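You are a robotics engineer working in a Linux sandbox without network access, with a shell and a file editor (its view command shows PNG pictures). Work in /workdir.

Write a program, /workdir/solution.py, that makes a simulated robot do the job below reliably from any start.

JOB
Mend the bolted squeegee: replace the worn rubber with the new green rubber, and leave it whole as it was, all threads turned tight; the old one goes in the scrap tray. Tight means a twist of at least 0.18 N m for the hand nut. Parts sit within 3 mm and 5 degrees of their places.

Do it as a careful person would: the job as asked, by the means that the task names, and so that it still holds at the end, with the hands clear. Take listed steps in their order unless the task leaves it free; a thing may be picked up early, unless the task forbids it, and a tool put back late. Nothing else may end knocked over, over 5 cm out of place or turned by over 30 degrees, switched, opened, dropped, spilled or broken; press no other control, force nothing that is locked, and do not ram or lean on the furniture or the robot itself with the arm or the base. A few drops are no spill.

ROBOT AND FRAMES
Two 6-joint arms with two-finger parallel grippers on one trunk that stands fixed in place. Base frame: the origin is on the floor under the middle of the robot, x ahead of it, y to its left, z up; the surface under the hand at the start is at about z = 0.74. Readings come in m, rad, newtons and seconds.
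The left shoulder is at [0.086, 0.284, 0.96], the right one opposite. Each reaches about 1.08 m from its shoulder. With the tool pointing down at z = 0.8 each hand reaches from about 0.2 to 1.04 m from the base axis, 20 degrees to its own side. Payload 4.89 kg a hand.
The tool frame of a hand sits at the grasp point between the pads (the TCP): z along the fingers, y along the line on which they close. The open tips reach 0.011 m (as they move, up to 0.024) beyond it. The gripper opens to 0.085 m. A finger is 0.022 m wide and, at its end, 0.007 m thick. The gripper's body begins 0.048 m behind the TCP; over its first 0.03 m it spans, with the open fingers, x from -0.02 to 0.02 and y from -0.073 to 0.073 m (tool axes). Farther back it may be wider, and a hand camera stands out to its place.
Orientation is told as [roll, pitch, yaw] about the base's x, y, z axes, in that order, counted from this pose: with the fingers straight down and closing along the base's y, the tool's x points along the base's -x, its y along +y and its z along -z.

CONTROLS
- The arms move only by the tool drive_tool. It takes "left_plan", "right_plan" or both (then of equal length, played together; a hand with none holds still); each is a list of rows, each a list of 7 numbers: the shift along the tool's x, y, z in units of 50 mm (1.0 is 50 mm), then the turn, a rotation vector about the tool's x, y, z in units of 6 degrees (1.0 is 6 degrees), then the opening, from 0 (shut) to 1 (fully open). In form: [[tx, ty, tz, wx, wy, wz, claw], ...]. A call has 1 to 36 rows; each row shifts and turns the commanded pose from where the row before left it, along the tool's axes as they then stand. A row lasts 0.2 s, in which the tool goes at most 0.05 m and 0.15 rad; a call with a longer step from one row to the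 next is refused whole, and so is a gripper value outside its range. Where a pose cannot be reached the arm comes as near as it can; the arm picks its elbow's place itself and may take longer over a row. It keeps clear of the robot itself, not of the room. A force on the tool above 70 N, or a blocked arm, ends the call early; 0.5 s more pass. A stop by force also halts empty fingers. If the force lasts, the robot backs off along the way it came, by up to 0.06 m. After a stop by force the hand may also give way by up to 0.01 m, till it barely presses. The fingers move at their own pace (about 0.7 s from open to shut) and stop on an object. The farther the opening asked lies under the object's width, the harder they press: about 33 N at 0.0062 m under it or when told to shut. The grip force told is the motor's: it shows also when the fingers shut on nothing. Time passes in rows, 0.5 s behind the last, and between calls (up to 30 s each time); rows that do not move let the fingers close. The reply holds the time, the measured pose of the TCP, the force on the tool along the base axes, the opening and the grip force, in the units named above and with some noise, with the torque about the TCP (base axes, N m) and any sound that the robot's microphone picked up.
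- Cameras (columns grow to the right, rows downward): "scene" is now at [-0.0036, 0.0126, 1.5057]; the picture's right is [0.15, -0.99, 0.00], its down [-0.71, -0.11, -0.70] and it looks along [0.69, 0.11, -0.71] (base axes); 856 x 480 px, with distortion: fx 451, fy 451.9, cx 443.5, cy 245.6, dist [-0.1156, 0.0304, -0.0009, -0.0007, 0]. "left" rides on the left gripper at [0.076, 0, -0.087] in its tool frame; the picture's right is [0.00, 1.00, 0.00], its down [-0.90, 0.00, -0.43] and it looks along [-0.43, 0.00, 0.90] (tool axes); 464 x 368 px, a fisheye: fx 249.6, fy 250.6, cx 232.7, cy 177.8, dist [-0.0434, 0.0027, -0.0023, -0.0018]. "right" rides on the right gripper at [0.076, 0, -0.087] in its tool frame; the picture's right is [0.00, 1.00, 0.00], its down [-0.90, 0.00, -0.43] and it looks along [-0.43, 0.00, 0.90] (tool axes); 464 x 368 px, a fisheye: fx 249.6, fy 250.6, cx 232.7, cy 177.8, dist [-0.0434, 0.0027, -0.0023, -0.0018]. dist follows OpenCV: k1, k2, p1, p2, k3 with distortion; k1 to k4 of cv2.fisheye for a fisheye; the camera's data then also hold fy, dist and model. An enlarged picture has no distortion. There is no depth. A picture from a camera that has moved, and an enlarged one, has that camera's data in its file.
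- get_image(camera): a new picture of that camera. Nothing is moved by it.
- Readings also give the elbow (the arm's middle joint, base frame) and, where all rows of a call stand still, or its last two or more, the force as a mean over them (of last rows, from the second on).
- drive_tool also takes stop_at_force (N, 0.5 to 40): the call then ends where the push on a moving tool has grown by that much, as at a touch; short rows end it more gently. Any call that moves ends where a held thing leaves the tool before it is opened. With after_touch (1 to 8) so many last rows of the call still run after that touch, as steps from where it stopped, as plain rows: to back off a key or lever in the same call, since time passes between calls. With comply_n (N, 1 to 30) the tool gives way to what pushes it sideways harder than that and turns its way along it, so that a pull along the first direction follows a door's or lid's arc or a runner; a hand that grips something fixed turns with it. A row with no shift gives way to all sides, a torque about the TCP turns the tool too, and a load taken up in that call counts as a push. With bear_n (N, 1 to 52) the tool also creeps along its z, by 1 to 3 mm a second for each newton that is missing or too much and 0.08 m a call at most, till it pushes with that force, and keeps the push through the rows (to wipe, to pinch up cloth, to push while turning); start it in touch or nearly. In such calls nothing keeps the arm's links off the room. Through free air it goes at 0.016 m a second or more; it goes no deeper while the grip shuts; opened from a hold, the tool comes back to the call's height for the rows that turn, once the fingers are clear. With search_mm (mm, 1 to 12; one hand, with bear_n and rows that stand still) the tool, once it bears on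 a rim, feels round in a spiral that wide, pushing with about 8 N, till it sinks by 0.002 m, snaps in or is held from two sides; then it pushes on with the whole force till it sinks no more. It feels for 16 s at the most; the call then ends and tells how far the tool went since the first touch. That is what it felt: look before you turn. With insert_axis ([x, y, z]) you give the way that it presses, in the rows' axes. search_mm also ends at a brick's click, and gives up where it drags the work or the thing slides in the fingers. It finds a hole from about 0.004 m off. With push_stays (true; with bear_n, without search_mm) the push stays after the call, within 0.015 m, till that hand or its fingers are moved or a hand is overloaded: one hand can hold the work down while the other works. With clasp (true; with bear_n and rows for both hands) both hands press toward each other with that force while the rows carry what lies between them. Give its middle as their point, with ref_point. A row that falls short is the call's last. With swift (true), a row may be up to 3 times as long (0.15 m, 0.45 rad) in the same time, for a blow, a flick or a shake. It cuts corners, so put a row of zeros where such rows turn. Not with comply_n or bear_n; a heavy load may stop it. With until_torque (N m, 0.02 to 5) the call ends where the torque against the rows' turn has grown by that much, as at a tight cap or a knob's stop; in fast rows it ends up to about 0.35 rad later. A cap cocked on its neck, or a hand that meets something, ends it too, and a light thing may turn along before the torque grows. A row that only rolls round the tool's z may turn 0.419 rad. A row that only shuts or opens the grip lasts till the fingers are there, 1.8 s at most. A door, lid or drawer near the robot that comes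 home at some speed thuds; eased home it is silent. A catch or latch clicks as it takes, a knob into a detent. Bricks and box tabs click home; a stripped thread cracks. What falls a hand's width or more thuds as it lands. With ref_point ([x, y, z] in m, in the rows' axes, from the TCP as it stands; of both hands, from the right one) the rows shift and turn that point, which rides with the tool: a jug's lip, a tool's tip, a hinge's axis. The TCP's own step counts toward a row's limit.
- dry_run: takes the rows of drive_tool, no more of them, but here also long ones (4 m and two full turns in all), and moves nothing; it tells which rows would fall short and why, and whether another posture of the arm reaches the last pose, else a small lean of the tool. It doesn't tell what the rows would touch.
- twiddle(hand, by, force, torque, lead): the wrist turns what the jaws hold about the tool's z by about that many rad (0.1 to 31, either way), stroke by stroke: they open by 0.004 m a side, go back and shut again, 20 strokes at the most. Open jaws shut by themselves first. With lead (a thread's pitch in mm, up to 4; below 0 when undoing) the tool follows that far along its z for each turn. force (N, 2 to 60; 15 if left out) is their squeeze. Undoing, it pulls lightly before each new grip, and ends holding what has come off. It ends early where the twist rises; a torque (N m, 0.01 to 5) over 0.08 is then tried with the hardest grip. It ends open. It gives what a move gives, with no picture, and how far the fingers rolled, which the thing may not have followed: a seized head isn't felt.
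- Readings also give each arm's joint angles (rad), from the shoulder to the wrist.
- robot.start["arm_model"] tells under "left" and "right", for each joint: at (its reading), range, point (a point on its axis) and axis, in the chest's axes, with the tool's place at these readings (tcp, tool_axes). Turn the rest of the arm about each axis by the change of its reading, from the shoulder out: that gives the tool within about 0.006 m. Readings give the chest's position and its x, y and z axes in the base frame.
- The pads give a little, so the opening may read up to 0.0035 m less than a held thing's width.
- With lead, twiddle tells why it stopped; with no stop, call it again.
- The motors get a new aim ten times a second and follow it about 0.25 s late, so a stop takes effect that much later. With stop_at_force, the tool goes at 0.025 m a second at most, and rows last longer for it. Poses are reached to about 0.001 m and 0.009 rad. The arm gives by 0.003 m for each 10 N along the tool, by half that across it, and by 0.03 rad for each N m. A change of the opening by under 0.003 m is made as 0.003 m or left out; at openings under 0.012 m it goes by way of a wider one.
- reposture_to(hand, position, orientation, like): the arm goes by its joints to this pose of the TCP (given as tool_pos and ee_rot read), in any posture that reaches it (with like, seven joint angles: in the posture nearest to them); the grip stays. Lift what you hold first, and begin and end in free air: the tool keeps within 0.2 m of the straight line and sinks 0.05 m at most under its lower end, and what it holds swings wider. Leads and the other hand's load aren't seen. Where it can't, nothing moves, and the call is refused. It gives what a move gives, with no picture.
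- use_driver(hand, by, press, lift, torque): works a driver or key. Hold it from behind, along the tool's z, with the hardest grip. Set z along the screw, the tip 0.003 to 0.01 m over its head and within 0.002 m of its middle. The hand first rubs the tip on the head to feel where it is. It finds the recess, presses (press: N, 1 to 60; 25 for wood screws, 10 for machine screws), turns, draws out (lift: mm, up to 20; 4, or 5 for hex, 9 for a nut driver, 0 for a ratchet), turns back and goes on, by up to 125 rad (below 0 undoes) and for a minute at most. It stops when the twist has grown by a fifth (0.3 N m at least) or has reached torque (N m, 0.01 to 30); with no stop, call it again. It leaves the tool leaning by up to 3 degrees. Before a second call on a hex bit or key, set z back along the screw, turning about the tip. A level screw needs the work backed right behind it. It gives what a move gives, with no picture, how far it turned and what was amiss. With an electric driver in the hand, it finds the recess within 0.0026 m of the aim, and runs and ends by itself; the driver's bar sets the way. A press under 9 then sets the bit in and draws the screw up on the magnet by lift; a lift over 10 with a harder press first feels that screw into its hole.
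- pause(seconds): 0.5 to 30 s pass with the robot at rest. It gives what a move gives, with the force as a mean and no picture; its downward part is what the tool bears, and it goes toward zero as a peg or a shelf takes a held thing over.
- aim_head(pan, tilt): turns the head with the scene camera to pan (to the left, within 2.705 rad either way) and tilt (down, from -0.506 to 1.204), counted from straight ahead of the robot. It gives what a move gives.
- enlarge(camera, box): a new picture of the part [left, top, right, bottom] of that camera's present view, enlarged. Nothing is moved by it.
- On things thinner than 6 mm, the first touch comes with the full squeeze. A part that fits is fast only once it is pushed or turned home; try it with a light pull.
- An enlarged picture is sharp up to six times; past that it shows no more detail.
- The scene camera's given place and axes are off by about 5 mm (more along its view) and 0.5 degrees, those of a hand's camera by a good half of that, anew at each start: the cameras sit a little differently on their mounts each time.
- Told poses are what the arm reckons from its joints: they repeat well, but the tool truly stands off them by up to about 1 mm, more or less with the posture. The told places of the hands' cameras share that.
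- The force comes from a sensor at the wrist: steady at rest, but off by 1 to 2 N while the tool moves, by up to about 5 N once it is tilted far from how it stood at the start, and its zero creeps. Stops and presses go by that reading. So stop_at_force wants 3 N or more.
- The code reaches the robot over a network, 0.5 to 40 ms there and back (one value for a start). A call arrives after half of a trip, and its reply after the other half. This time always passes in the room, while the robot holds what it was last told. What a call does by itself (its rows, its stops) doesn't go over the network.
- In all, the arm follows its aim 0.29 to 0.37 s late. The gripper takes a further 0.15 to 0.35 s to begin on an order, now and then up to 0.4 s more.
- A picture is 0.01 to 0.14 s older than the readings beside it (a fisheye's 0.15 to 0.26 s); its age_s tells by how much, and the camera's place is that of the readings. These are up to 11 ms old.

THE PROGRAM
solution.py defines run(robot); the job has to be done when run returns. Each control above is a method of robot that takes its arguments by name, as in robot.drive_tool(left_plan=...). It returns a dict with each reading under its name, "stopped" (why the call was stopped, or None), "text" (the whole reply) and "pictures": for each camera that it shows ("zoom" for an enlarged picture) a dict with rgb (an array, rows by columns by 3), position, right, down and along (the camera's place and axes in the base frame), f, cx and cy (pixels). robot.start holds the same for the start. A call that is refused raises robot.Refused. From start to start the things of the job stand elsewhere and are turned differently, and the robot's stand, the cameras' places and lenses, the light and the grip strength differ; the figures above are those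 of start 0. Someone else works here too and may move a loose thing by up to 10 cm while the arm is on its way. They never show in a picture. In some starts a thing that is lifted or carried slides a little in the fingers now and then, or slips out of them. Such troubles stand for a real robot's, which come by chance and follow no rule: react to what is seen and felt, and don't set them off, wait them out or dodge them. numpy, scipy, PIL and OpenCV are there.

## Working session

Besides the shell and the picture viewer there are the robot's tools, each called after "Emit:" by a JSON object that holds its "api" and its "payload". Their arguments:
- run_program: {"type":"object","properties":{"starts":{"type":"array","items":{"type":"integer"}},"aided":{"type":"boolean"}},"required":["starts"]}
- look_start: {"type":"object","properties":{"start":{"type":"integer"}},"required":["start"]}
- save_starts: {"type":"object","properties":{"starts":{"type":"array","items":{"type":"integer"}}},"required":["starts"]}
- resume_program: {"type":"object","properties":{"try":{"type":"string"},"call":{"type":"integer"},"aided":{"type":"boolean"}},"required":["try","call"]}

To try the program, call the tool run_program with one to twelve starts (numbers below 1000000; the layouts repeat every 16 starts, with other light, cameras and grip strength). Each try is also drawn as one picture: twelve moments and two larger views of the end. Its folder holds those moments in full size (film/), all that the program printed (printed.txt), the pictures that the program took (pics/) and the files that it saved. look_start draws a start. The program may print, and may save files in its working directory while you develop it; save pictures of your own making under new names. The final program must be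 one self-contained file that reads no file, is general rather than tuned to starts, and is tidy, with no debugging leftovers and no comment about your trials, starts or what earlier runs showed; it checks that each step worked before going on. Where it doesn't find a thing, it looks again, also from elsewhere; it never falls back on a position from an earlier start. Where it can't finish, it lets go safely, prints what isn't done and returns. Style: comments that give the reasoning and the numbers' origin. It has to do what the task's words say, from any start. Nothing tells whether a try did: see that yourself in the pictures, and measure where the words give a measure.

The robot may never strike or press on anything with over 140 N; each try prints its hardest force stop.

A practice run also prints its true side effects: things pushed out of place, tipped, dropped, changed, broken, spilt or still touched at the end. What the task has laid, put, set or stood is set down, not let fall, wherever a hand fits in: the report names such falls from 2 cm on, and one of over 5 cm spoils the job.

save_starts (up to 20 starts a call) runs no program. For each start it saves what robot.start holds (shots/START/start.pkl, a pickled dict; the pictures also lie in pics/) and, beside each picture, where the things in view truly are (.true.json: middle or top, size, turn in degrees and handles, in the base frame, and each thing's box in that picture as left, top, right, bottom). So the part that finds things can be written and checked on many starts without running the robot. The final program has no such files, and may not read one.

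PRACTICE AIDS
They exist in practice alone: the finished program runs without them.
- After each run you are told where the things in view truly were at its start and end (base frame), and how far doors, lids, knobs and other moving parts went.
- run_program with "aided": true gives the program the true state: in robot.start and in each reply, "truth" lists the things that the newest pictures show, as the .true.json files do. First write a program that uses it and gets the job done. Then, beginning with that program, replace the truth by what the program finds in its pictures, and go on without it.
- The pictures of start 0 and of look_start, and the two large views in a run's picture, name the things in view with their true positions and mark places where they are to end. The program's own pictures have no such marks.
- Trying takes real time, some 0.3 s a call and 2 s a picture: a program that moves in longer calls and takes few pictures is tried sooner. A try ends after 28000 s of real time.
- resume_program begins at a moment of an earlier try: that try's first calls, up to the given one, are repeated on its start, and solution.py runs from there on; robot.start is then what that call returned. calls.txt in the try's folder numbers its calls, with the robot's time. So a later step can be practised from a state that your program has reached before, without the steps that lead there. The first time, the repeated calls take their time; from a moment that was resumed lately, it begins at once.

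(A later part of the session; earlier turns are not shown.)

```bash
cd /workdir && cat src/d_hand.py
```

```text
# ---------------------------------------------------------------------------
# Moving
# ---------------------------------------------------------------------------

DOWN = np.diag([-1.0, 1.0, -1.0])  # the tool's axes at zero roll, pitch and yaw
OPEN = 0.085
WRIST_RANGE = 2.9                  # the last joint stops at 3.05 rad either way


def corners(box):
    return np.array([[x, y, z] for x in box[:, 0] for y in box[:, 1] for z in box[:, 2]])


def apart(first, second, box):
    """How far a box's corners lie apart in two poses, at most."""
    return norm(carried(first, corners(box)) - carried(second, corners(box)), axis=1).max()


class Hand:
    """One arm.  It keeps the commanded pose itself, since rows count from there."""

    def __init__(self, robot, side):
        self.robot, self.side, self.sign = robot, side, 1 if side == "left" else -1
        self.read(robot.start)
        self.aim, self.opening = self.pose, min(self.gap, OPEN)
        self.mount = inv(self.pose) @ View(robot.start["pictures"][side]).told
        self.mount_error = None
        self.load = None   # the part in the fingers
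        self.grasp = None  # its pose in the tool frame

    def read(self, reply):
        side = self.side
        self.pose = pose_of(reply[side + "_tool_pos"], Rotation.from_euler("xyz", reply[side + "_ee_rot"]).as_matrix() @ DOWN)
        self.gap = reply[side + "_finger_gap"]
        self.force = np.array(reply.get(side + "_mean force", reply[side + "_force"]))
        self.reply = reply

    # The arm model gives: first axis at (0.06, +-0.42), shoulder at z 0.96, upper arm and
    # forearm 0.817 together, wrist offsets 0.127 sideways and 0.1 outward, 0.242 on to the TCP.

    def arm_plane(self, pose):
        """The heading of the arm's plane, and how far its two long links have to stretch."""
        wrist = carried(pose, [0, 0, -0.242]) - [0.06, 0.42 * self.sign, 0.96]
        heading = math.atan2(wrist[1], wrist[0]) + self.sign * math.asin(0.127 / max(norm(wrist[:2]), 0.127))
        outward = np.array([math.cos(heading), math.sin(heading), 0])
        wrist -= 0.1 * unit(np.cross(pose[:3, 2], np.cross(UP, outward)))
        return heading, math.hypot(wrist @ outward, wrist[2])

    def wrist(self, pose):
        """The angle of the last joint at a pose, counted like a yaw."""
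        return wrap(yaw_of(pose) + math.pi - self.arm_plane(pose)[0])

    def with_wrist(self, pose, angle):
        return nudged(pose, [0, 0, 0, 0, 0, self.wrist(pose) - angle])

    def reaches(self, pose):
        return self.arm_plane(pose)[1] < 0.809  # the elbow keeps a little bend

    def leaned(self, pose, headroom=0.01, axis=None):
        """The pose, leaned outward about the TCP just enough to be reached, and so much higher too."""
        heading = self.arm_plane(pose)[0]
        sideways = np.array([math.sin(heading), -math.cos(heading), 0])
        axis = sideways if axis is None else axis * np.sign(axis @ sideways)
        for lean in np.arange(0, 0.7, 0.01):
            tried = pose_of(pose[:3, 3], turn(lean * axis) @ pose[:3, :3])
            if self.reaches(shifted(tried, headroom * UP)):
                return tried
        raise GiveUp(f"the {self.side} hand cannot reach {np.round(pose[:3, 3], 2)}")

    def drive(self, steps, **stops):
        """Run (pose, opening) steps, one a row.  Tells whether they were stopped early."""
        stopped = False
        for first in range(0, len(steps), 36):
            rows = []
            for pose, self.opening in steps[first:first + 36]:
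                step = inv(self.aim) @ pose
                rows.append([*map(float, step[:3, 3] / 0.05), *map(float, turn_of(step[:3, :3]) / math.radians(6)),
                             float(self.opening / OPEN)])
                self.aim = pose
            reply = self.robot.drive_tool(**{self.side + "_plan": rows}, **stops)
            self.read(reply)
            stopped = bool(reply["stopped"])
            if stopped:
                self.aim = self.pose
                break
        # The pads give by up to 3.5 mm; any less between them, and the part is gone.
        if self.load and self.gap < self.load.size[1] - 6 * MM:
            raise Lost(f"the {self.load.name} slipped out of the fingers")
        return stopped

    def line(self, start, end, pace, opening=None):
        """Steps along a straight line, pace metres a row, turning the way the wrist has room for."""
        opening = self.opening if opening is None else opening
        spin = self.wrist(end) - self.wrist(start) + wrap(self.arm_plane(end)[0] - self.arm_plane(start)[0])
        rest = turn_of((turn(spin * UP) @ start[:3, :3]).T @ end[:3, :3])
        shift = end[:3, 3] - start[:3, 3]
        count = math.ceil(max(norm(shift) / pace, (abs(spin) + norm(rest)) / 0.13, 1))
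        return [(pose_of(start[:3, 3] + t * shift, turn(t * spin * UP) @ start[:3, :3] @ turn(t * rest)), opening)
                for t in np.arange(1, count + 1) / count]

    def move(self, target, pace, opening=None, rest=0, **stops):
        """Go straight to a pose; rows of rest let the arm settle, and average the force."""
        steps = self.line(self.aim, target, pace, opening)
        return self.drive(steps + steps[-1:] * rest, **stops)

    def roll(self, angle, pace, opening, lead=0.0, start=None):
        """Steps that turn the tool clockwise about its axis and sink it by lead each turn."""
        count = math.ceil(max(abs(angle) / pace, 1))
        start = self.aim if start is None else start
        return [(nudged(start, [0, 0, lead * a / (2 * math.pi), 0, 0, a]), opening)
                for a in angle * np.arange(1, count + 1) / count]

    def grip(self, opening):
        self.drive([(self.aim, opening)])

    def overhang(self, pose):
        """How far the fingers, or what they hold, hang below the TCP at a pose."""
        lowest = min(carried(pose, corners(box))[:, 2].min() for box in gripper_boxes(0.04))
        if self.load:
            lowest = min(lowest, carried(pose @ self.grasp, corners(self.load.box))[:, 2].min())
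        return pose[2, 3] - lowest

    def travel(self, target, clear, opening=None):
        """Up till everything is over the level clear, across, and straight down to the target."""
        pace = 0.02 if self.load else 0.04
        height = max(clear + max(self.overhang(self.aim), self.overhang(target)), target[2, 3])
        stopped = False
        if self.aim[2, 3] < height - 8 * MM:
            stopped = self.move(self.leaned(at_height(self.aim, height), 0), pace / 2)
        above = self.leaned(at_height(target, height), 0)
        stopped = stopped or self.move(above, pace, opening)
        stopped = stopped or self.move(target, max(3 * MM, (height - target[2, 3]) / 4), rest=2)
        if stopped:
            raise GiveUp(f"the {self.side} arm was stopped on its way: {self.reply['stopped']}")
        if norm(self.pose[:3, 3] - target[:3, 3]) > 2.5 * MM:
            self.aim = self.pose
            self.move(target, 0.01, rest=2)

    def home_in(self, target, arm):
        """Bring the reading itself to a pose, as judged so far from the TCP.  The joints move in steps
        of about 1 mm and 0.4 degrees, so that half a step is as near as they come."""
        aim = target
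        for _ in range(4):
            self.move(aim, 3 * MM, rest=1)
            shift, spin = target[:3, 3] - self.pose[:3, 3], wrap(yaw_of(target) - yaw_of(self.pose))
            if norm(shift[:2]) + abs(spin) * arm < 0.5 * MM:
                break
            aim = pose_of(aim[:3, 3] + 0.7 * shift, turn(0.7 * spin * UP) @ aim[:3, :3])

    def look(self):
        """A picture from the hand's camera, with the tool's pose as the picture tells it."""
        view = View(self.robot.get_image(camera=self.side)["pictures"][self.side], self.mount_error)
        view.tool = view.told @ inv(self.mount)
        view.screens = view.gripper = [(view.tool, box) for box in gripper_boxes(self.gap)]
        return view
```

```bash
cd /workdir && sed -n 1,420p src/e_job.py
```

```text
# ---------------------------------------------------------------------------
# The job
# ---------------------------------------------------------------------------

PITCH = 1 * MM       # of the M6 studs
NUT_OPENING = 0.036  # 5 mm of room on either side of a nut
HALF_TURN = level([0, 0, 0], math.pi)

# How far a fit may move a part: along its x, y, z, and about them.
LYING = np.array([0.01, 0.01, 0, 0, 0, 0.1])
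LOOSE = np.array([0.02, 0.02, 0.02, 0.25, 0.25, 0.2])
HELD_STRIP = np.array([0.005, 0.0007, 0.004, 0.005, 0.08, 0.01])
HELD_NUT = np.array([0.003, 0.003, 0.0003, 0, 0, 0.1])
MOUNT = np.array([0.004] * 3 + [0.008] * 3)


class Part:
    def __init__(self, name, shape, seat=(0, 0, 0)):
        self.name, self.shape, self.box = name, shape, shape[0].box
        squeeze = 0.96 if shape is GREEN or shape is WORN else 1  # the grip narrows rubber by 2 mm
        self.held_shape = [prism._replace(points=prism.points * [1, squeeze]) for prism in shape]
        self.size = self.box[1] - self.box[0]
        self.seat = pose_of(np.multiply(seat, MM))  # its place on the squeegee
        self.pose = None
        self.is_nut = shape is NUT


def lobe_turns(pose):
    """A nut's pose at all its turns: the lobes repeat every 72 degrees."""
    return [pose @ level([0, 0, 0], angle) for angle in np.radians(range(-36, 36, 8))]


def squared(grasp):
    """A strip's pose in the tool frame as the flat pads force it: centred, and parallel to them."""
    along, across = unit(grasp[:3, 0] * [1, 0, 1]), np.array([0, np.sign(grasp[1, 1]), 0])
    return pose_of(grasp[:3, 3] * [1, 0, 1], np.column_stack([along, across, np.cross(along, across)]))


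class Job:
    def __init__(self, robot):
        self.robot = robot
        self.left, self.right = Hand(robot, "left"), Hand(robot, "right")
        self.table = 0.74  # as the task gives it, until it is felt
        self.squeegee, self.tray = Part("squeegee", HANDLE), Part("scrap tray", TRAY)
        self.worn, self.green = Part("worn rubber", WORN, (0, -11, 7)), Part("green rubber", GREEN, (0, -11, 7))
        self.bar = Part("clamp bar", BAR, (0, 0, 15))
        self.nuts = [Part(f"hand nut {n + 1}", NUT, (x, 0, 25)) for n, x in enumerate(STUDS)]
        self.parts = [self.squeegee, self.tray, self.worn, self.green, self.bar, *self.nuts]
        self.stack = [self.worn, self.bar, *self.nuts]  # what sits on the studs
        self.bare = self.places = None                  # map of the bare table

    @property
    def clear(self):
        """A level 5 mm over the highest thing that is passed: a nut on its stud."""
        return self.table + 46 * MM

    def note(self, part, pose):
        part.pose = pose
        if part is self.squeegee:
            for rider in self.stack:
                rider.pose = pose @ rider.seat

    # -- finding things -----------------------------------------------------

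    def park(self, hand):
        """Out to the side, where the hand hides nothing from the head camera."""
        hand.travel(pose_of([0.52, 0.52 * hand.sign, self.table + 0.25], DOWN), self.clear)

    def candidates(self, view, part, near, span):
        """Rough poses of a part in a view, best first."""
        view.screens = view.gripper
        poses = [pose for _, pose in find(view, part.shape[0], near, span)]
        if part.is_nut:
            others = [nut.pose[:2, 3] for nut in self.nuts if nut is not part]
            poses = [pose for pose in poses if min(norm(others - pose[:2, 3], axis=1)) > 0.015]
        if part is self.squeegee:
            # The blue grip looks the same from both sides; the plate lies where the wood is covered.
            plate = np.array([[x, y, 7] for x in range(-100, 101, 10) for y in (-10, 0, 10, 20)]) * MM
            about_grip = level(2 * part.box.mean(axis=0) * [1, 1, 0], math.pi)
            poses = [min((pose, pose @ about_grip),
                         key=lambda p: sample(view.maps["wood"], view.project(carried(p, plate))[None]).mean())
                     for pose in poses]
        elif part.pose is not None:
            poses = [max((pose, pose @ HALF_TURN), key=lambda p: p[:3, 0] @ part.pose[:3, 0]) for pose in poses]
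        return poses

    def survey(self, parts, near, span, choice=0):
        """Find parts with the head camera, turning the head for those that it does not see."""
        pan, tilt = self.robot.start["head pan, tilt"]
        missing = list(parts)
        for aside in (0, 0.35, -0.35):
            if aside or self.bare is not None:
                self.robot.aim_head(pan=pan + aside, tilt=tilt)
            view = View(self.robot.get_image(camera="scene")["pictures"]["scene"])
            if self.bare is None:
                wood, _, self.places = view.plan("wood", near, span, 0.01)
                self.bare = cv2.medianBlur((wood > 0.5).astype(np.uint8), 3)
            for part in list(missing):
                poses = self.candidates(view, part, near, span)
                if poses:
                    self.note(part, poses[choice % len(poses)])
                    missing.remove(part)
            if not missing:
                return
        raise GiveUp("cannot find the " + " or the ".join(part.name for part in missing))

    def measure(self, views, part, guess, freedom, reach=14.0, mount_freedom=np.zeros(6)):
        """Fit a part to views, leaving out what the other parts hide."""
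        known = part.pose
        if part is self.squeegee:
            self.note(part, guess)
        for view in views:
            view.screens = view.gripper + [(other.pose, other.box) for other in self.parts
                                           if other is not part and other is not self.tray and other.pose is not None]
        self.note(part, known)
        found = fit(views, part.shape, guess, freedom, reach, mount_freedom)
        if part.is_nut:
            found = fit(views, part.shape, likeliest(views, part.shape, lobe_turns(found.pose)), freedom, 5.0)
        DEBUG(self, views, part, found)
        return found

    def recognise(self, hand, views, part, freedom, reach=14.0):
        """Measure a part where it is thought to be, or else wherever the last view shows it."""
        def guesses():
            yield part.pose
            for height in (0, 0.025) if freedom[2] else (0,):
                yield from self.candidates(views[-1], part, at_height(part.pose, self.table + height)[:3, 3], 0.16)[:3]
        for guess in guesses():
            found = self.measure(views, part, guess, freedom, reach, MOUNT * (hand.mount_error is None))
            if found.share > 0.6 and found.whole:
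                self.note(part, found.pose)
                return True
        return False

    def search(self, hand, part, attempt, last_seen):
        """A part is not where it was: look from higher up, from the other side, and with the head."""
        print(f"Looking for the {part.name}.")
        near = np.array([*last_seen[:2, 3], self.table])
        if attempt >= 2:
            if not hand.load:
                self.park(hand)
            return self.survey([part], near, 0.25, attempt - 2)
        above = pose_of(near + (0.1 if hand.load else 0.18) * UP, DOWN)
        hand.travel(hand.leaned(hand.with_wrist(above, -1.2 * attempt)), self.clear)
        poses = self.candidates(hand.look(), part, near, 0.2)
        if poses:
            self.note(part, poses[0])

    def sight(self, hand, part, vantage, opening=None):
        """Measure a part that lies level, from the tool pose vantage(), until it is where it was thought."""
        misses, last_seen = 0, part.pose
        for _ in range(8):
            before = part.pose
            hand.travel(vantage(), self.clear, opening)
            view = hand.look()
            if hand.load:
                hand.load.pose = view.tool @ hand.grasp
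            if not self.recognise(hand, [view], part, LYING):
                self.search(hand, part, misses, last_seen)
                misses += 1
            elif apart(before, part.pose, part.box) < 0.012:
                return view
        raise GiveUp(f"cannot make out the {part.name}")

    def over(self, hand, pose, height, spin=0.0, then=None):
        """The tool pose at a height over a part, closing across it: of the two ways round, the
        one that leaves the wrist more room, there and where the part is to go then."""
        grips = [pose_of([0, 0, height], turn((spin + half) * UP) @ DOWN) for half in (0, math.pi)]
        places = [pose] if then is None else [pose, then]
        return pose @ min(grips, key=lambda grip: max(abs(hand.wrist(place @ grip)) for place in places)
                          + 0.2 * abs(hand.wrist(pose @ grip) - hand.wrist(hand.aim)))

    def inspect(self, hand, part, then=None):
        """Measure a loose part's whole pose, however it lies, from across it and from along it."""
        misses, last_seen = 0, part.pose
        for _ in range(8):
            flat, views = level(part.pose[:3, 3], yaw_of(part.pose)), []
            for height, spin in ((0.1, math.pi / 2), (0.075, 0)):
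                hand.travel(hand.leaned(self.over(hand, flat, height, spin, None if spin else then)), self.clear, OPEN)
                views.append(hand.look())
            if not self.recognise(hand, views, part, LOOSE, 14.0 if part.is_nut else 30.0):
                self.search(hand, part, misses, last_seen)
                misses += 1
                continue
            if part is self.green:  # its holes tell which way round it lies
                part.pose = likeliest(views, part.shape, [part.pose, part.pose @ HALF_TURN])
            # The tilt is measured to about a millimetre over the part's width.
            if tilt_of(part.pose) < 2 * MM / part.size[1]:
                part.pose = level(part.pose[:3, 3], yaw_of(part.pose))
            if apart(flat, level([*part.pose[:2, 3], flat[2, 3]], yaw_of(part.pose)), part.box) < 0.04:
                return views
        raise GiveUp(f"cannot make out the {part.name}")

    def feel_table(self):
        """Touch the bare table with shut fingers: all heights count from there."""
        hand = self.left
        spot = self.free_spot(self.nuts[0], self.squeegee.pose[:3, 3], [hand])
        hand.travel(pose_of(spot[:3, 3] + 0.055 * UP, DOWN), self.clear, 0.0)
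        if not hand.move(at_height(hand.aim, self.table - 0.005), 1.7 * MM, stop_at_force=3):
            raise GiveUp("cannot feel the table")
        self.table = hand.pose[2, 3] - finger_reach(0)
        LOG("table", self.table, hand.force)
        for part in (self.squeegee, self.tray):
            self.note(part, at_height(part.pose, self.table))

    def calibrate(self, hand, part):
        """Learn how the camera really sits on the hand (it is told to about 3 mm only).

        Seen with the wrist turned four ways, a part that lies still agrees with itself
        only for the right mounting."""
        for _ in range(3):
            self.sight(hand, part, lambda: hand.leaned(self.over(hand, part.pose, 0.12)), OPEN)
            middle, views, mounts = carried(part.pose, part.box.mean(axis=0) * [0, 0.5, 0]), [], []
            first = (hand.wrist(hand.aim) + 0.9 * math.pi) % (math.pi / 2) - 0.9 * math.pi
            for quarter in range(4):
                for height, aside in ((0.105, 0.02), (0.075, -0.02))[::1 if quarter % 2 else -1]:
                    tool = hand.with_wrist(pose_of(middle + height * UP, DOWN), min(first + quarter * math.pi / 2, WRIST_RANGE))
                    hand.move(hand.leaned(nudged(tool, [0, aside, 0, 0, 0, 0])), 0.03, rest=3)
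                    views.append(hand.look())
                    mounts.append(inv(hand.pose) @ views[-1].told)
            found = self.measure(views, part, part.pose, LYING, 20.0, MOUNT)
            if found.share > 0.7:
                hand.mount_error = found.mount if hand.mount_error is None else hand.mount_error @ found.mount
                hand.mount = pose_of(np.mean(mounts, axis=0)[:3, 3], Rotation.from_matrix(np.array(mounts)[:, :3, :3]).mean().as_matrix())
                LOG("mount", hand.mount[:3, 3] * 1000, hand.mount_error[:3, 3] * 1000, np.degrees(turn_of(hand.mount_error[:3, :3])))
                return self.note(part, found.pose)
        raise GiveUp(f"the {hand.side} camera's pictures do not agree")

    def free_spot(self, part, near, hands):
        """The bare place nearest to a point where a part can lie, lengthwise along y, with room for the fingers."""
        free = self.bare.copy()
        for other in self.parts:
            if other is not part and other.pose is not None:
                grow = [0.03, 0.055, 0] if other is self.green and other not in self.stack else [0.012, 0.012, 0]
                for prism in other.shape:
                    if prism.box is not None:
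                        outline = carried(other.pose, corners(prism.box + np.outer([-1, 1], grow)))
                        cells = np.round((outline - self.places[0, 0])[:, :2] / 0.01).astype(np.int32)
                        cv2.fillConvexPoly(free, cv2.convexHull(cells), 0)
        room = [int((part.size[0] + 0.06) / 0.02) * 2 + 1, int((part.size[1] + 0.08) / 0.02) * 2 + 1]
        spots = self.places[cv2.erode(free, np.ones(room), borderValue=0) > 0]
        for spot in spots[np.argsort(norm(spots - near, axis=1))]:
            if spot[0] < self.squeegee.pose[0, 3] + 0.03 and all(hand.reaches(pose_of(spot + [0.03, 0, 0.15], DOWN)) for hand in hands):
                return level([*spot[:2], self.table], -math.pi / 2)
        raise GiveUp(f"no room on the table for the {part.name}")

    # -- taking and setting down ----------------------------------------------

    def tcp_height(self, part):
        """The TCP's height over a part's underside when the tips hold it just clear of what it lies on."""
        return finger_reach(part.size[1]) + (3.5 if part.is_nut else 1.5) * MM

    def over_stud(self, nut, height):
        """The tool over a stud, turned so that the camera has the blue grip in full view beneath it."""
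        hand = self.left
        tool = self.squeegee.pose @ nut.seat @ pose_of([0, 0, height], turn(-math.pi / 2 * UP) @ DOWN)
        return hand.with_wrist(tool, np.clip(hand.wrist(tool), -WRIST_RANGE, WRIST_RANGE))

    def locate(self, hand, part, then=None):
        if part in self.stack:
            self.sight(hand, self.squeegee, lambda: hand.leaned(self.over(hand, part.pose, 0.075)), part.size[1] + 0.012)
        else:
            self.inspect(hand, part, then)

    def pick(self, hand, part, then=None):
        """Take a part that has just been measured by its sides, and lift it clear."""
        height, opening = self.tcp_height(part), part.size[1] + 0.012
        if part.is_nut:
            tool = hand.with_wrist(pose_of(part.pose[:3, 3] + height * UP, DOWN), hand.wrist(hand.aim))
        else:
            tool = self.over(hand, part.pose, height, then=then)
        tool = hand.leaned(tool, 0.04)
        start = nudged(tool, [0, 0, -0.035, 0, 0, 0])
        if norm(start[:2, 3] - hand.aim[:2, 3]) > 0.01 or abs(hand.wrist(start) - hand.wrist(hand.aim)) > 0.2:
            hand.travel(start, self.clear, opening)
        else:
            hand.move(start, 0.01, opening, rest=2)
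        hand.move(tool, 4 * MM, stop_at_force=5)
        if norm(hand.pose[:3, 3] - tool[:3, 3]) > 4 * MM:
            raise Lost(f"the fingers met something beside the {part.name}")
        hand.grip(0.0)
        if abs(hand.gap - part.size[1] + 1 * MM) > 4 * MM:
            raise Lost(f"the fingers did not close on the {part.name}")
        self.hold(hand, part)
        self.lift(hand)
        self.check_grasp(hand, hand.look())

    def hold(self, hand, part):
        """Note that the fingers have shut on a part, which centres it between them."""
        grasp = inv(hand.pose) @ part.pose
        hand.load, hand.grasp = part, shifted(grasp, [0, -grasp[1, 3], 0]) if part.is_nut else squared(grasp)
        if part in self.stack:
            self.stack.remove(part)

    def lift(self, hand):
        """Slowly and straight up, so that the part comes off the studs without catching."""
        hand.move(at_height(hand.aim, max(hand.aim[2, 3], self.clear + hand.overhang(hand.aim))), 3 * MM, rest=2)

    def check_grasp(self, hand, view):
        """Measure how the held part sits in the fingers now.  Tells whether that was clear."""
        part, shape = hand.load, hand.load.held_shape
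        part.pose = view.tool @ hand.grasp
        view.screens = view.gripper
        if part.is_nut:
            freedom, guesses = HELD_NUT, lobe_turns(fit([view], shape, part.pose, HELD_NUT, 8.0).pose)
        else:
            # A held strip's ends are out of the picture.  Its sides give its distance to about 2 %;
            # its holes tell that better, and they alone tell how far along it is held.
            sides = fit([view], shape[:1], view.tool @ squared(hand.grasp), HELD_STRIP, 12.0).pose
            freedom, guesses = HELD_STRIP, [shifted(sides, farther * (sides[:3, 3] - view.pose[:3, 3])) @ pose_of([along * MM, 0, 0])
                                            for farther in np.arange(-0.03, 0.031, 0.01) for along in np.arange(-15, 15.1, 0.75)]
        found = fit([view], shape, likeliest([view], shape if part.is_nut else shape[1:], guesses), freedom, 0)
        DEBUG(self, [view], part, found, held=inv(view.tool) @ found.pose, was=hand.grasp)
        if found.share > 0.5:
            part.pose, hand.grasp = found.pose, inv(view.tool) @ found.pose
        return found.share > 0.5

    def let_go(self, hand):
        """Open round the part, and draw the fingers straight back from it."""
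        part, hand.load = hand.load, None
        if part:
            part.pose = hand.pose @ hand.grasp
        hand.grip(min(OPEN, (part.size[1] if part else hand.gap) + 0.01))
        hand.move(nudged(hand.aim, [0, 0, -0.03, 0, 0, 0]), 6 * MM)

    def set_down(self, hand, floor):
        """Lower the held part until it touches, and let go if that is at the level expected."""
        drop = hand.aim[2, 3] - hand.overhang(hand.aim) - floor
        if drop > 0.015 and hand.move(shifted(hand.aim, (0.012 - drop) * UP), 5 * MM, stop_at_force=3):
            return False
        hand.move(at_height(hand.aim, floor + hand.overhang(hand.aim) - 8 * MM), 1.5 * MM, stop_at_force=3)
        self.let_go(hand)
        return True

    def put_aside(self, hand, near=None, hands=None):
        """Lay the held part on the bare table."""
        part = hand.load
        self.lift(hand)
        for _ in range(3):
            spot = self.free_spot(part, (hand.pose[:3, 3] if near is None else near) * [1, 1, 0] + self.table * UP, hands or [hand])
            if part.is_nut:
                spot = level(spot[:3, 3], yaw_of(hand.aim @ hand.grasp))
            else:
                spot = min((spot, spot @ HALF_TURN), key=lambda p: abs(hand.wrist(p @ inv(hand.grasp)) - hand.wrist(hand.aim)))
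            hand.travel(at_height(spot, self.clear - 6 * MM) @ inv(hand.grasp), self.clear)
            if self.set_down(hand, self.table):
                part.pose = level([*part.pose[:2, 3], self.table], yaw_of(part.pose))
                return
            self.bare[norm(self.places - spot[:3, 3], axis=-1) < 0.06] = 0
        raise GiveUp(f"no room on the table for the {part.name}")

    def recover(self, hand, trouble):
        """After a mishap: note where the part fell, open the fingers and lift them off."""
        print(f"Once more: {trouble}.")
        LOG("LOST", trouble, hand.reply["clock"], hand.pose[:3, 3], hand.reply["stopped"])
        if hand.load:
            fallen = hand.pose @ hand.grasp
            hand.load.pose, hand.load = level([*fallen[:2, 3], self.table], yaw_of(fallen)), None
        elif hand.gap > 6 * MM:
            hand.grip(min(OPEN, hand.gap + 0.01))
        hand.move(shifted(hand.aim, 0.03 * UP), 0.01)

    def bring(self, hand, part, put, arrived=None, then=None):
        """Take a part and put() it somewhere, till arrived() says so; if it is lost, find it and begin again."""
        for _ in range(10):
            try:
                if hand.load is not part:
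                    self.locate(hand, part, then)
                    if arrived and arrived():
                        return
                    self.pick(hand, part, then)
                put()
                if not arrived:
                    return
            except Lost as trouble:
                self.recover(hand, trouble)
        raise GiveUp(f"cannot get the {part.name} to its place")

    # -- onto the studs -------------------------------------------------------

    def line_up(self, part):
        """Measure the held part and the squeegee in one picture, which cancels most of the camera's
        errors.  Gives the reading of the tool's pose with the part's holes right on the studs' tops."""
        hand = self.left

        def tool_at(height):
            place = self.squeegee.pose @ at_height(part.seat, height)
            if part.is_nut:
                place = level(place[:3, 3], yaw_of(self.over_stud(part, 0) @ hand.grasp))
            return place @ inv(hand.grasp)

        for _ in range(3):
            view = self.sight(hand, self.squeegee, lambda: tool_at(STUD_TOP + 0.012))
            if not self.check_grasp(hand, view) or tilt_of(hand.grasp) > 0.15:
                self.put_aside(hand)
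                raise Lost(f"the {part.name} has shifted in the fingers")
            if apart(view.tool @ hand.grasp, tool_at(STUD_TOP + 0.012) @ hand.grasp, part.box) < 3 * MM:
                break
        return hand.pose @ inv(view.tool) @ tool_at(STUD_TOP)

    def lower_onto_studs(self, part, depth):
        """Lower the held part till its underside is so far under the studs' tops.  Gives the tool's
        height at which it would touch them.

        The holes are 1.2 mm wider than the studs, about one step of the arm's joints.  A part that
        sits on the studs is lifted and tried again, on a spiral out to 2 mm."""
        hand = self.left
        for attempt in range(18):
            if attempt % 6 == 0:
                goal = self.line_up(part)
            radius, angle = 0.5 * MM * math.sqrt(max(0, attempt - 1)), 2.4 * attempt  # the golden angle spreads them evenly
            hand.home_in(shifted(goal, [radius * math.cos(angle), radius * math.sin(angle), 3 * MM]), part.size[0] / 3)
            hand.move(shifted(hand.aim, (goal[2, 3] - depth - hand.pose[2, 3]) * UP), 1.2 * MM, stop_at_force=3.5)
            LOG("  sunk", attempt, round((goal[2, 3] - hand.pose[2, 3]) * 1000, 1), (hand.pose[:2, 3] - goal[:2, 3]) @ self.squeegee.pose[:2, :2] * 1000,
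                round(math.degrees(wrap(yaw_of(hand.pose) - yaw_of(goal))), 2), hand.force, bool(hand.reply["stopped"]))
            if goal[2, 3] - hand.pose[2, 3] > 3.5 * MM:
                return goal[2, 3]
            hand.move(at_height(hand.aim, goal[2, 3] + (0.012 if attempt % 6 == 5 else 3 * MM)), 3 * MM)
        self.put_aside(hand)
        raise Lost(f"the {part.name} does not go onto the studs")
```

```bash
cd /workdir && sed -n '421,$p' src/e_job.py; cat src/z_debug.py
```

```text
    def fit_strip(self, part):
        """Put the rubber or the bar onto the studs, and see that it lies flat in its place."""
        hand = self.left

        def put():
            on_top = self.lower_onto_studs(part, 7 * MM)
            hand.move(at_height(hand.aim, on_top - STUD_TOP + part.seat[2, 3] - 4 * MM), 2 * MM, stop_at_force=5)
            LOG("  seated", (on_top - hand.pose[2, 3]) * 1000, hand.force, bool(hand.reply["stopped"]))
            self.let_go(hand)

        def seated():
            if norm(part.pose[:2, 3] - self.squeegee.pose[:2, 3]) > 0.04:
                return False
            self.sight(hand, self.squeegee, lambda: self.over(hand, self.squeegee.pose @ part.seat, 0.075))
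            seat = self.squeegee.pose @ part.seat
            ways = [part.pose] if part is self.green else [part.pose, part.pose @ HALF_TURN]
            LOG("  off seat", min(apart(pose, seat, part.box) for pose in ways) * 1000)
            return min(apart(pose, seat, part.box) for pose in ways) < 3 * MM

        self.bring(hand, part, put, seated, self.squeegee.pose)
        self.stack.append(part)
        self.note(self.squeegee, self.squeegee.pose)

    # -- the nuts -------------------------------------------------------------

    def regrip(self, nut, raised, wrist):
        """Open, turn the wrist back, centre on the stud anew and shut.  Gives the force with open fingers."""
        hand = self.left
        hand.load = None
        back = hand.roll(hand.wrist(hand.aim) - wrist, 0.41, NUT_OPENING)
        hand.drive([(hand.aim, NUT_OPENING)] + back + back[-1:] * 3)
        idle = hand.force
        view = hand.look()
        found = self.measure([view], self.squeegee, self.squeegee.pose, LYING)
        if found.share > 0.6:
            self.note(self.squeegee, found.pose)
        miss = carried(self.squeegee.pose @ nut.seat, (raised + self.tcp_height(nut)) * UP) - view.tool[:3, 3]
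        LOG("  regrip", np.round(miss * 1000, 1), round(math.degrees(yaw_of(self.squeegee.pose)), 1), idle)
        steps = [(shifted(hand.aim, miss), NUT_OPENING)] if norm(miss) > 1.2 * MM else []
        hand.drive(steps + [(steps[0][0] if steps else hand.aim, 0.0)] * 2)
        if abs(hand.gap - nut.size[1] + 1.5 * MM) > 4 * MM:
            raise Lost(f"the fingers did not close on {nut.name}")
        return idle

    def pressed_turn(self, angle, pace, press, **stops):
        """Turn the held nut while pushing the squeegee onto the table, so that it does not turn along."""
        hand = self.left
        down = nudged(hand.aim, [0, 0, press, 0, 0, 0])
        hand.drive([(down, 0.0)] * 2)
        before = hand.wrist(hand.pose)
        stopped = hand.drive(hand.roll(angle, pace, 0.0, PITCH), **stops)
        LOG("  turn", round(before - hand.wrist(hand.pose), 2), hand.force, hand.reply["left_torque"], (hand.reply["stopped"] or "")[:70])
        return stopped, (before - hand.wrist(hand.pose)) / (2 * math.pi)

    def straddle(self, nut):
        """Lower the open fingers round a nut on its stud."""
        hand = self.left
        self.sight(hand, self.squeegee, lambda: self.over_stud(nut, 0.055), 0.045)
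        tool = hand.with_wrist(self.over_stud(nut, self.tcp_height(nut)), hand.wrist(hand.aim))
        hand.move(shifted(tool, 0.022 * UP), 0.01, NUT_OPENING)
        if hand.move(tool, 4 * MM, stop_at_force=5):
            raise Lost(f"the fingers met something beside {nut.name}")

    def unscrew(self, nut):
        """Turn the nut between the fingers off its stud; ends holding it."""
        hand, turns = self.left, 0.0
        while turns < 14:
            idle = self.regrip(nut, min(turns, 6) * PITCH, -WRIST_RANGE)
            if turns == 0:
                turns -= self.pressed_turn(-1.2, 0.15, 4.5 * MM)[1]
                hand.drive([(nudged(hand.aim, [0, 0, -4.5 * MM, 0, 0, 0]), 0.0)])
            angle = WRIST_RANGE - hand.wrist(hand.aim)
            hand.drive(hand.roll(-angle, 0.41, 0.0, PITCH))
            turns += angle / (2 * math.pi)
            # The stud's thread stands 6 mm into the nut.  A nut that still holds lifts
            # the squeegee with it: about 5 N, against 0.1 N for the nut alone.
            if turns > 5.6:
                rest = hand.aim
                hand.move(shifted(rest, 3 * MM * UP), 3 * MM, rest=4)
                LOG("  pull", turns, hand.force - idle)
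                if idle[2] - hand.force[2] < 2:
                    nut.pose = at_height(nut.pose, hand.pose[2, 3] - self.tcp_height(nut))
                    self.hold(hand, nut)
                    return
                hand.move(rest, 3 * MM)
        raise GiveUp(f"{nut.name} does not come off")

    def take_off_nut(self, nut):
        hand = self.left
        for _ in range(4):
            try:
                self.straddle(nut)
                self.unscrew(nut)
                return self.bring(hand, nut, lambda: self.put_aside(hand))
            except Lost as trouble:
                self.recover(hand, trouble)
        raise GiveUp(f"cannot get hold of {nut.name}")

    def tighten(self, nut):
        """Run down the nut between the fingers and turn it tight.  Tells whether it got tight."""
        hand, turns, near = self.left, 0.0, False
        while turns < 10:
            self.regrip(nut, max(0.0, 6 - turns) * PITCH, WRIST_RANGE)
            if near:
                tight, turned = self.pressed_turn(1.2, 0.03, 5.5 * MM, until_torque=0.3)
                if tight:
                    break
                near = False
            else:
                near, turned = self.pressed_turn(2 * WRIST_RANGE, 0.3 if turns < 5 else 0.17, 3.5 * MM, until_torque=0.12)
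            turns += max(turned, 0.1)
        LOG("  turns", turns)
        if turns >= 10:
            return False
        down = nudged(hand.aim, [0, 0, 5 * MM, 0, 0, 0])
        steps = hand.roll(0.1, 0.05, 0.0, start=down)
        hand.drive([(down, 0.0)] * 2 + steps + steps[-1:] * 2)
        LOG("  last", hand.force, hand.reply["left_torque"])
        hand.drive([(nudged(hand.aim, [0, 0, -4 * MM, 0, 0, 0]), NUT_OPENING)])
        return True

    def is_down(self, nut):
        """Whether the picture shows a nut right down on the bar."""
        hand = self.left
        view = self.sight(hand, self.squeegee, lambda: self.over_stud(nut, 0.055), 0.045)
        found = self.measure([view], nut, nut.pose, np.array([0.0003, 0.0003, 0.005, 0, 0, 0.1]))
        LOG("  nut up by", (found.pose[2, 3] - nut.pose[2, 3]) * 1000, found.share)
        return found.share < 0.5 or found.pose[2, 3] - nut.pose[2, 3] < 2 * MM

    def screw_on(self, nut):
        """Set the held nut on its stud and tighten it; if it does not run down, take it off again."""
        hand = self.left
        self.lower_onto_studs(nut, 8 * MM)
        hand.load = None
        self.stack.append(nut)
        try:
            tight = self.tighten(nut)
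        except Lost:
            self.stack.remove(nut)
            raise
        self.let_go(hand)
        if not (tight and self.is_down(nut)):
            self.take_off_nut(nut)
            raise Lost(f"{nut.name} did not take the thread")

    # -- the tray -------------------------------------------------------------

    def scrap_worn_rubber(self):
        """The left hand lays it where both hands reach; the right one takes it on to the tray."""
        left, hand, worn, tray = self.left, self.right, self.worn, self.tray
        between = np.array([self.squeegee.pose[0, 3] - 0.1, self.squeegee.pose[1, 3] - 0.2, 0])
        self.bring(left, worn, lambda: self.put_aside(left, between, [left, hand]))
        self.park(left)
        self.calibrate(hand, worn)

        def above(along=0.0, nearer=0.0):
            place = shifted(tray.pose, -nearer * np.sign(tray.pose[0, 1]) * tray.pose[:3, 1])
            tool = min((place @ way @ inv(hand.grasp) for way in (np.eye(4), HALF_TURN)),
                       key=lambda p: abs(hand.wrist(p) - hand.wrist(hand.aim)))
            tool = at_height(nudged(tool, [along, 0, 0, 0, 0, 0]), self.clear + 0.02)
            tool = hand.leaned(tool, 0.025, tray.pose[:3, 0])
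            return at_height(tool, self.clear - 4 * MM + hand.overhang(tool))

        def put():
            # From beside it the rubber does not hide the tray, and from 50 mm along its end is in view.
            self.sight(hand, tray, lambda: above(0.05, 0.085))
            hand.travel(above(), self.clear)
            if not self.set_down(hand, self.table + 4 * MM):
                self.put_aside(hand)

        def in_tray():
            if norm(worn.pose[:2, 3] - tray.pose[:2, 3]) > 0.12:
                return False
            self.sight(hand, tray, lambda: hand.leaned(nudged(self.over(hand, tray.pose, 0.1), [0.04, 0, 0, 0, 0, 0])))
            outline = carried(inv(tray.pose) @ worn.pose, corners(worn.box))
            LOG("  in tray", np.abs(outline).max(axis=0) * 1000)
            return np.all(np.abs(outline) < tray.box[1] - [0, 0, 8 * MM])

        self.bring(hand, worn, put, in_tray)
        self.park(hand)

    # -- all of it ------------------------------------------------------------

    def get_ready(self):
        for hand in (self.right, self.left):
            self.park(hand)
        self.survey([self.squeegee, self.green, self.tray], np.array([0.75, 0.1, self.table]), 0.6)
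        self.feel_table()
        self.calibrate(self.left, self.squeegee)

    def steps(self):
        left, bar = self.left, self.bar
        return [("look round", self.get_ready),
                *[(f"take off {nut.name}", lambda nut=nut: self.take_off_nut(nut)) for nut in self.nuts],
                ("take off the clamp bar", lambda: self.bring(left, bar, lambda: self.put_aside(left, left.pose[:3, 3] + [-0.1, 0.2, 0]))),
                ("put the worn rubber in the scrap tray", self.scrap_worn_rubber),
                ("put on the green rubber", lambda: self.fit_strip(self.green)),
                ("put on the clamp bar", lambda: self.fit_strip(bar)),
                *[(f"put on and tighten {nut.name}", lambda nut=nut: self.bring(left, nut, lambda: self.screw_on(nut))) for nut in self.nuts],
                ("take the hands away", lambda: self.park(left))]


def run(robot):
    job = Job(robot)
    steps = job.steps()
    for number, (name, step) in enumerate(steps):
        LOG(f"== {name}", job.left.reply["clock"])
        try:
            step()
        except (GiveUp, Lost, robot.Refused) as trouble:
            print(f"Stopped: {trouble}.")
            print("Not done: " + "; ".join(name for name, _ in steps[number:]) + ".")
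            return
    print("The squeegee is mended.")

np.set_printoptions(precision=2, suppress=True, linewidth=200)
_n = [0]
def LOG(*a):
    with open('debug.txt', 'a') as f: print(*a, file=f)
def DEBUG(job, views, part, found, held=None, was=None):
    _n[0] += 1
    P = found.pose
    txt = f"  fit{_n[0]} {part.name} n{len(views)} share {found.share:.2f} {'' if found.whole else 'NOEND'} {P[:3,3]*1000} yaw {math.degrees(yaw_of(P)):.2f} tilt {math.degrees(tilt_of(P)):.1f}"
    if held is not None:
        D = inv(was) @ held
        txt += f" held {held[:3,3]*1000} change {D[:3,3]*1000} {np.degrees(turn_of(D[:3,:3]))}"
    LOG(txt)
    ims = []
    for v in views[-2:]:
        im = cv2.resize(np.ascontiguousarray(v.lens['rgb'][:, :, ::-1]), None, fx=2, fy=2, interpolation=cv2.INTER_CUBIC)
        px = edges(v, part.shape, P).pixels
        for q in px: cv2.circle(im, (int(round((q[0] + .5) * 32 - 8)), int(round((q[1] + .5) * 32 - 8))), 16, (0, 255, 255), -1, cv2.LINE_AA, 4)
        ims.append(im)
    cv2.imwrite(f"fit{_n[0]:03d}.jpg", np.hstack(ims))
```

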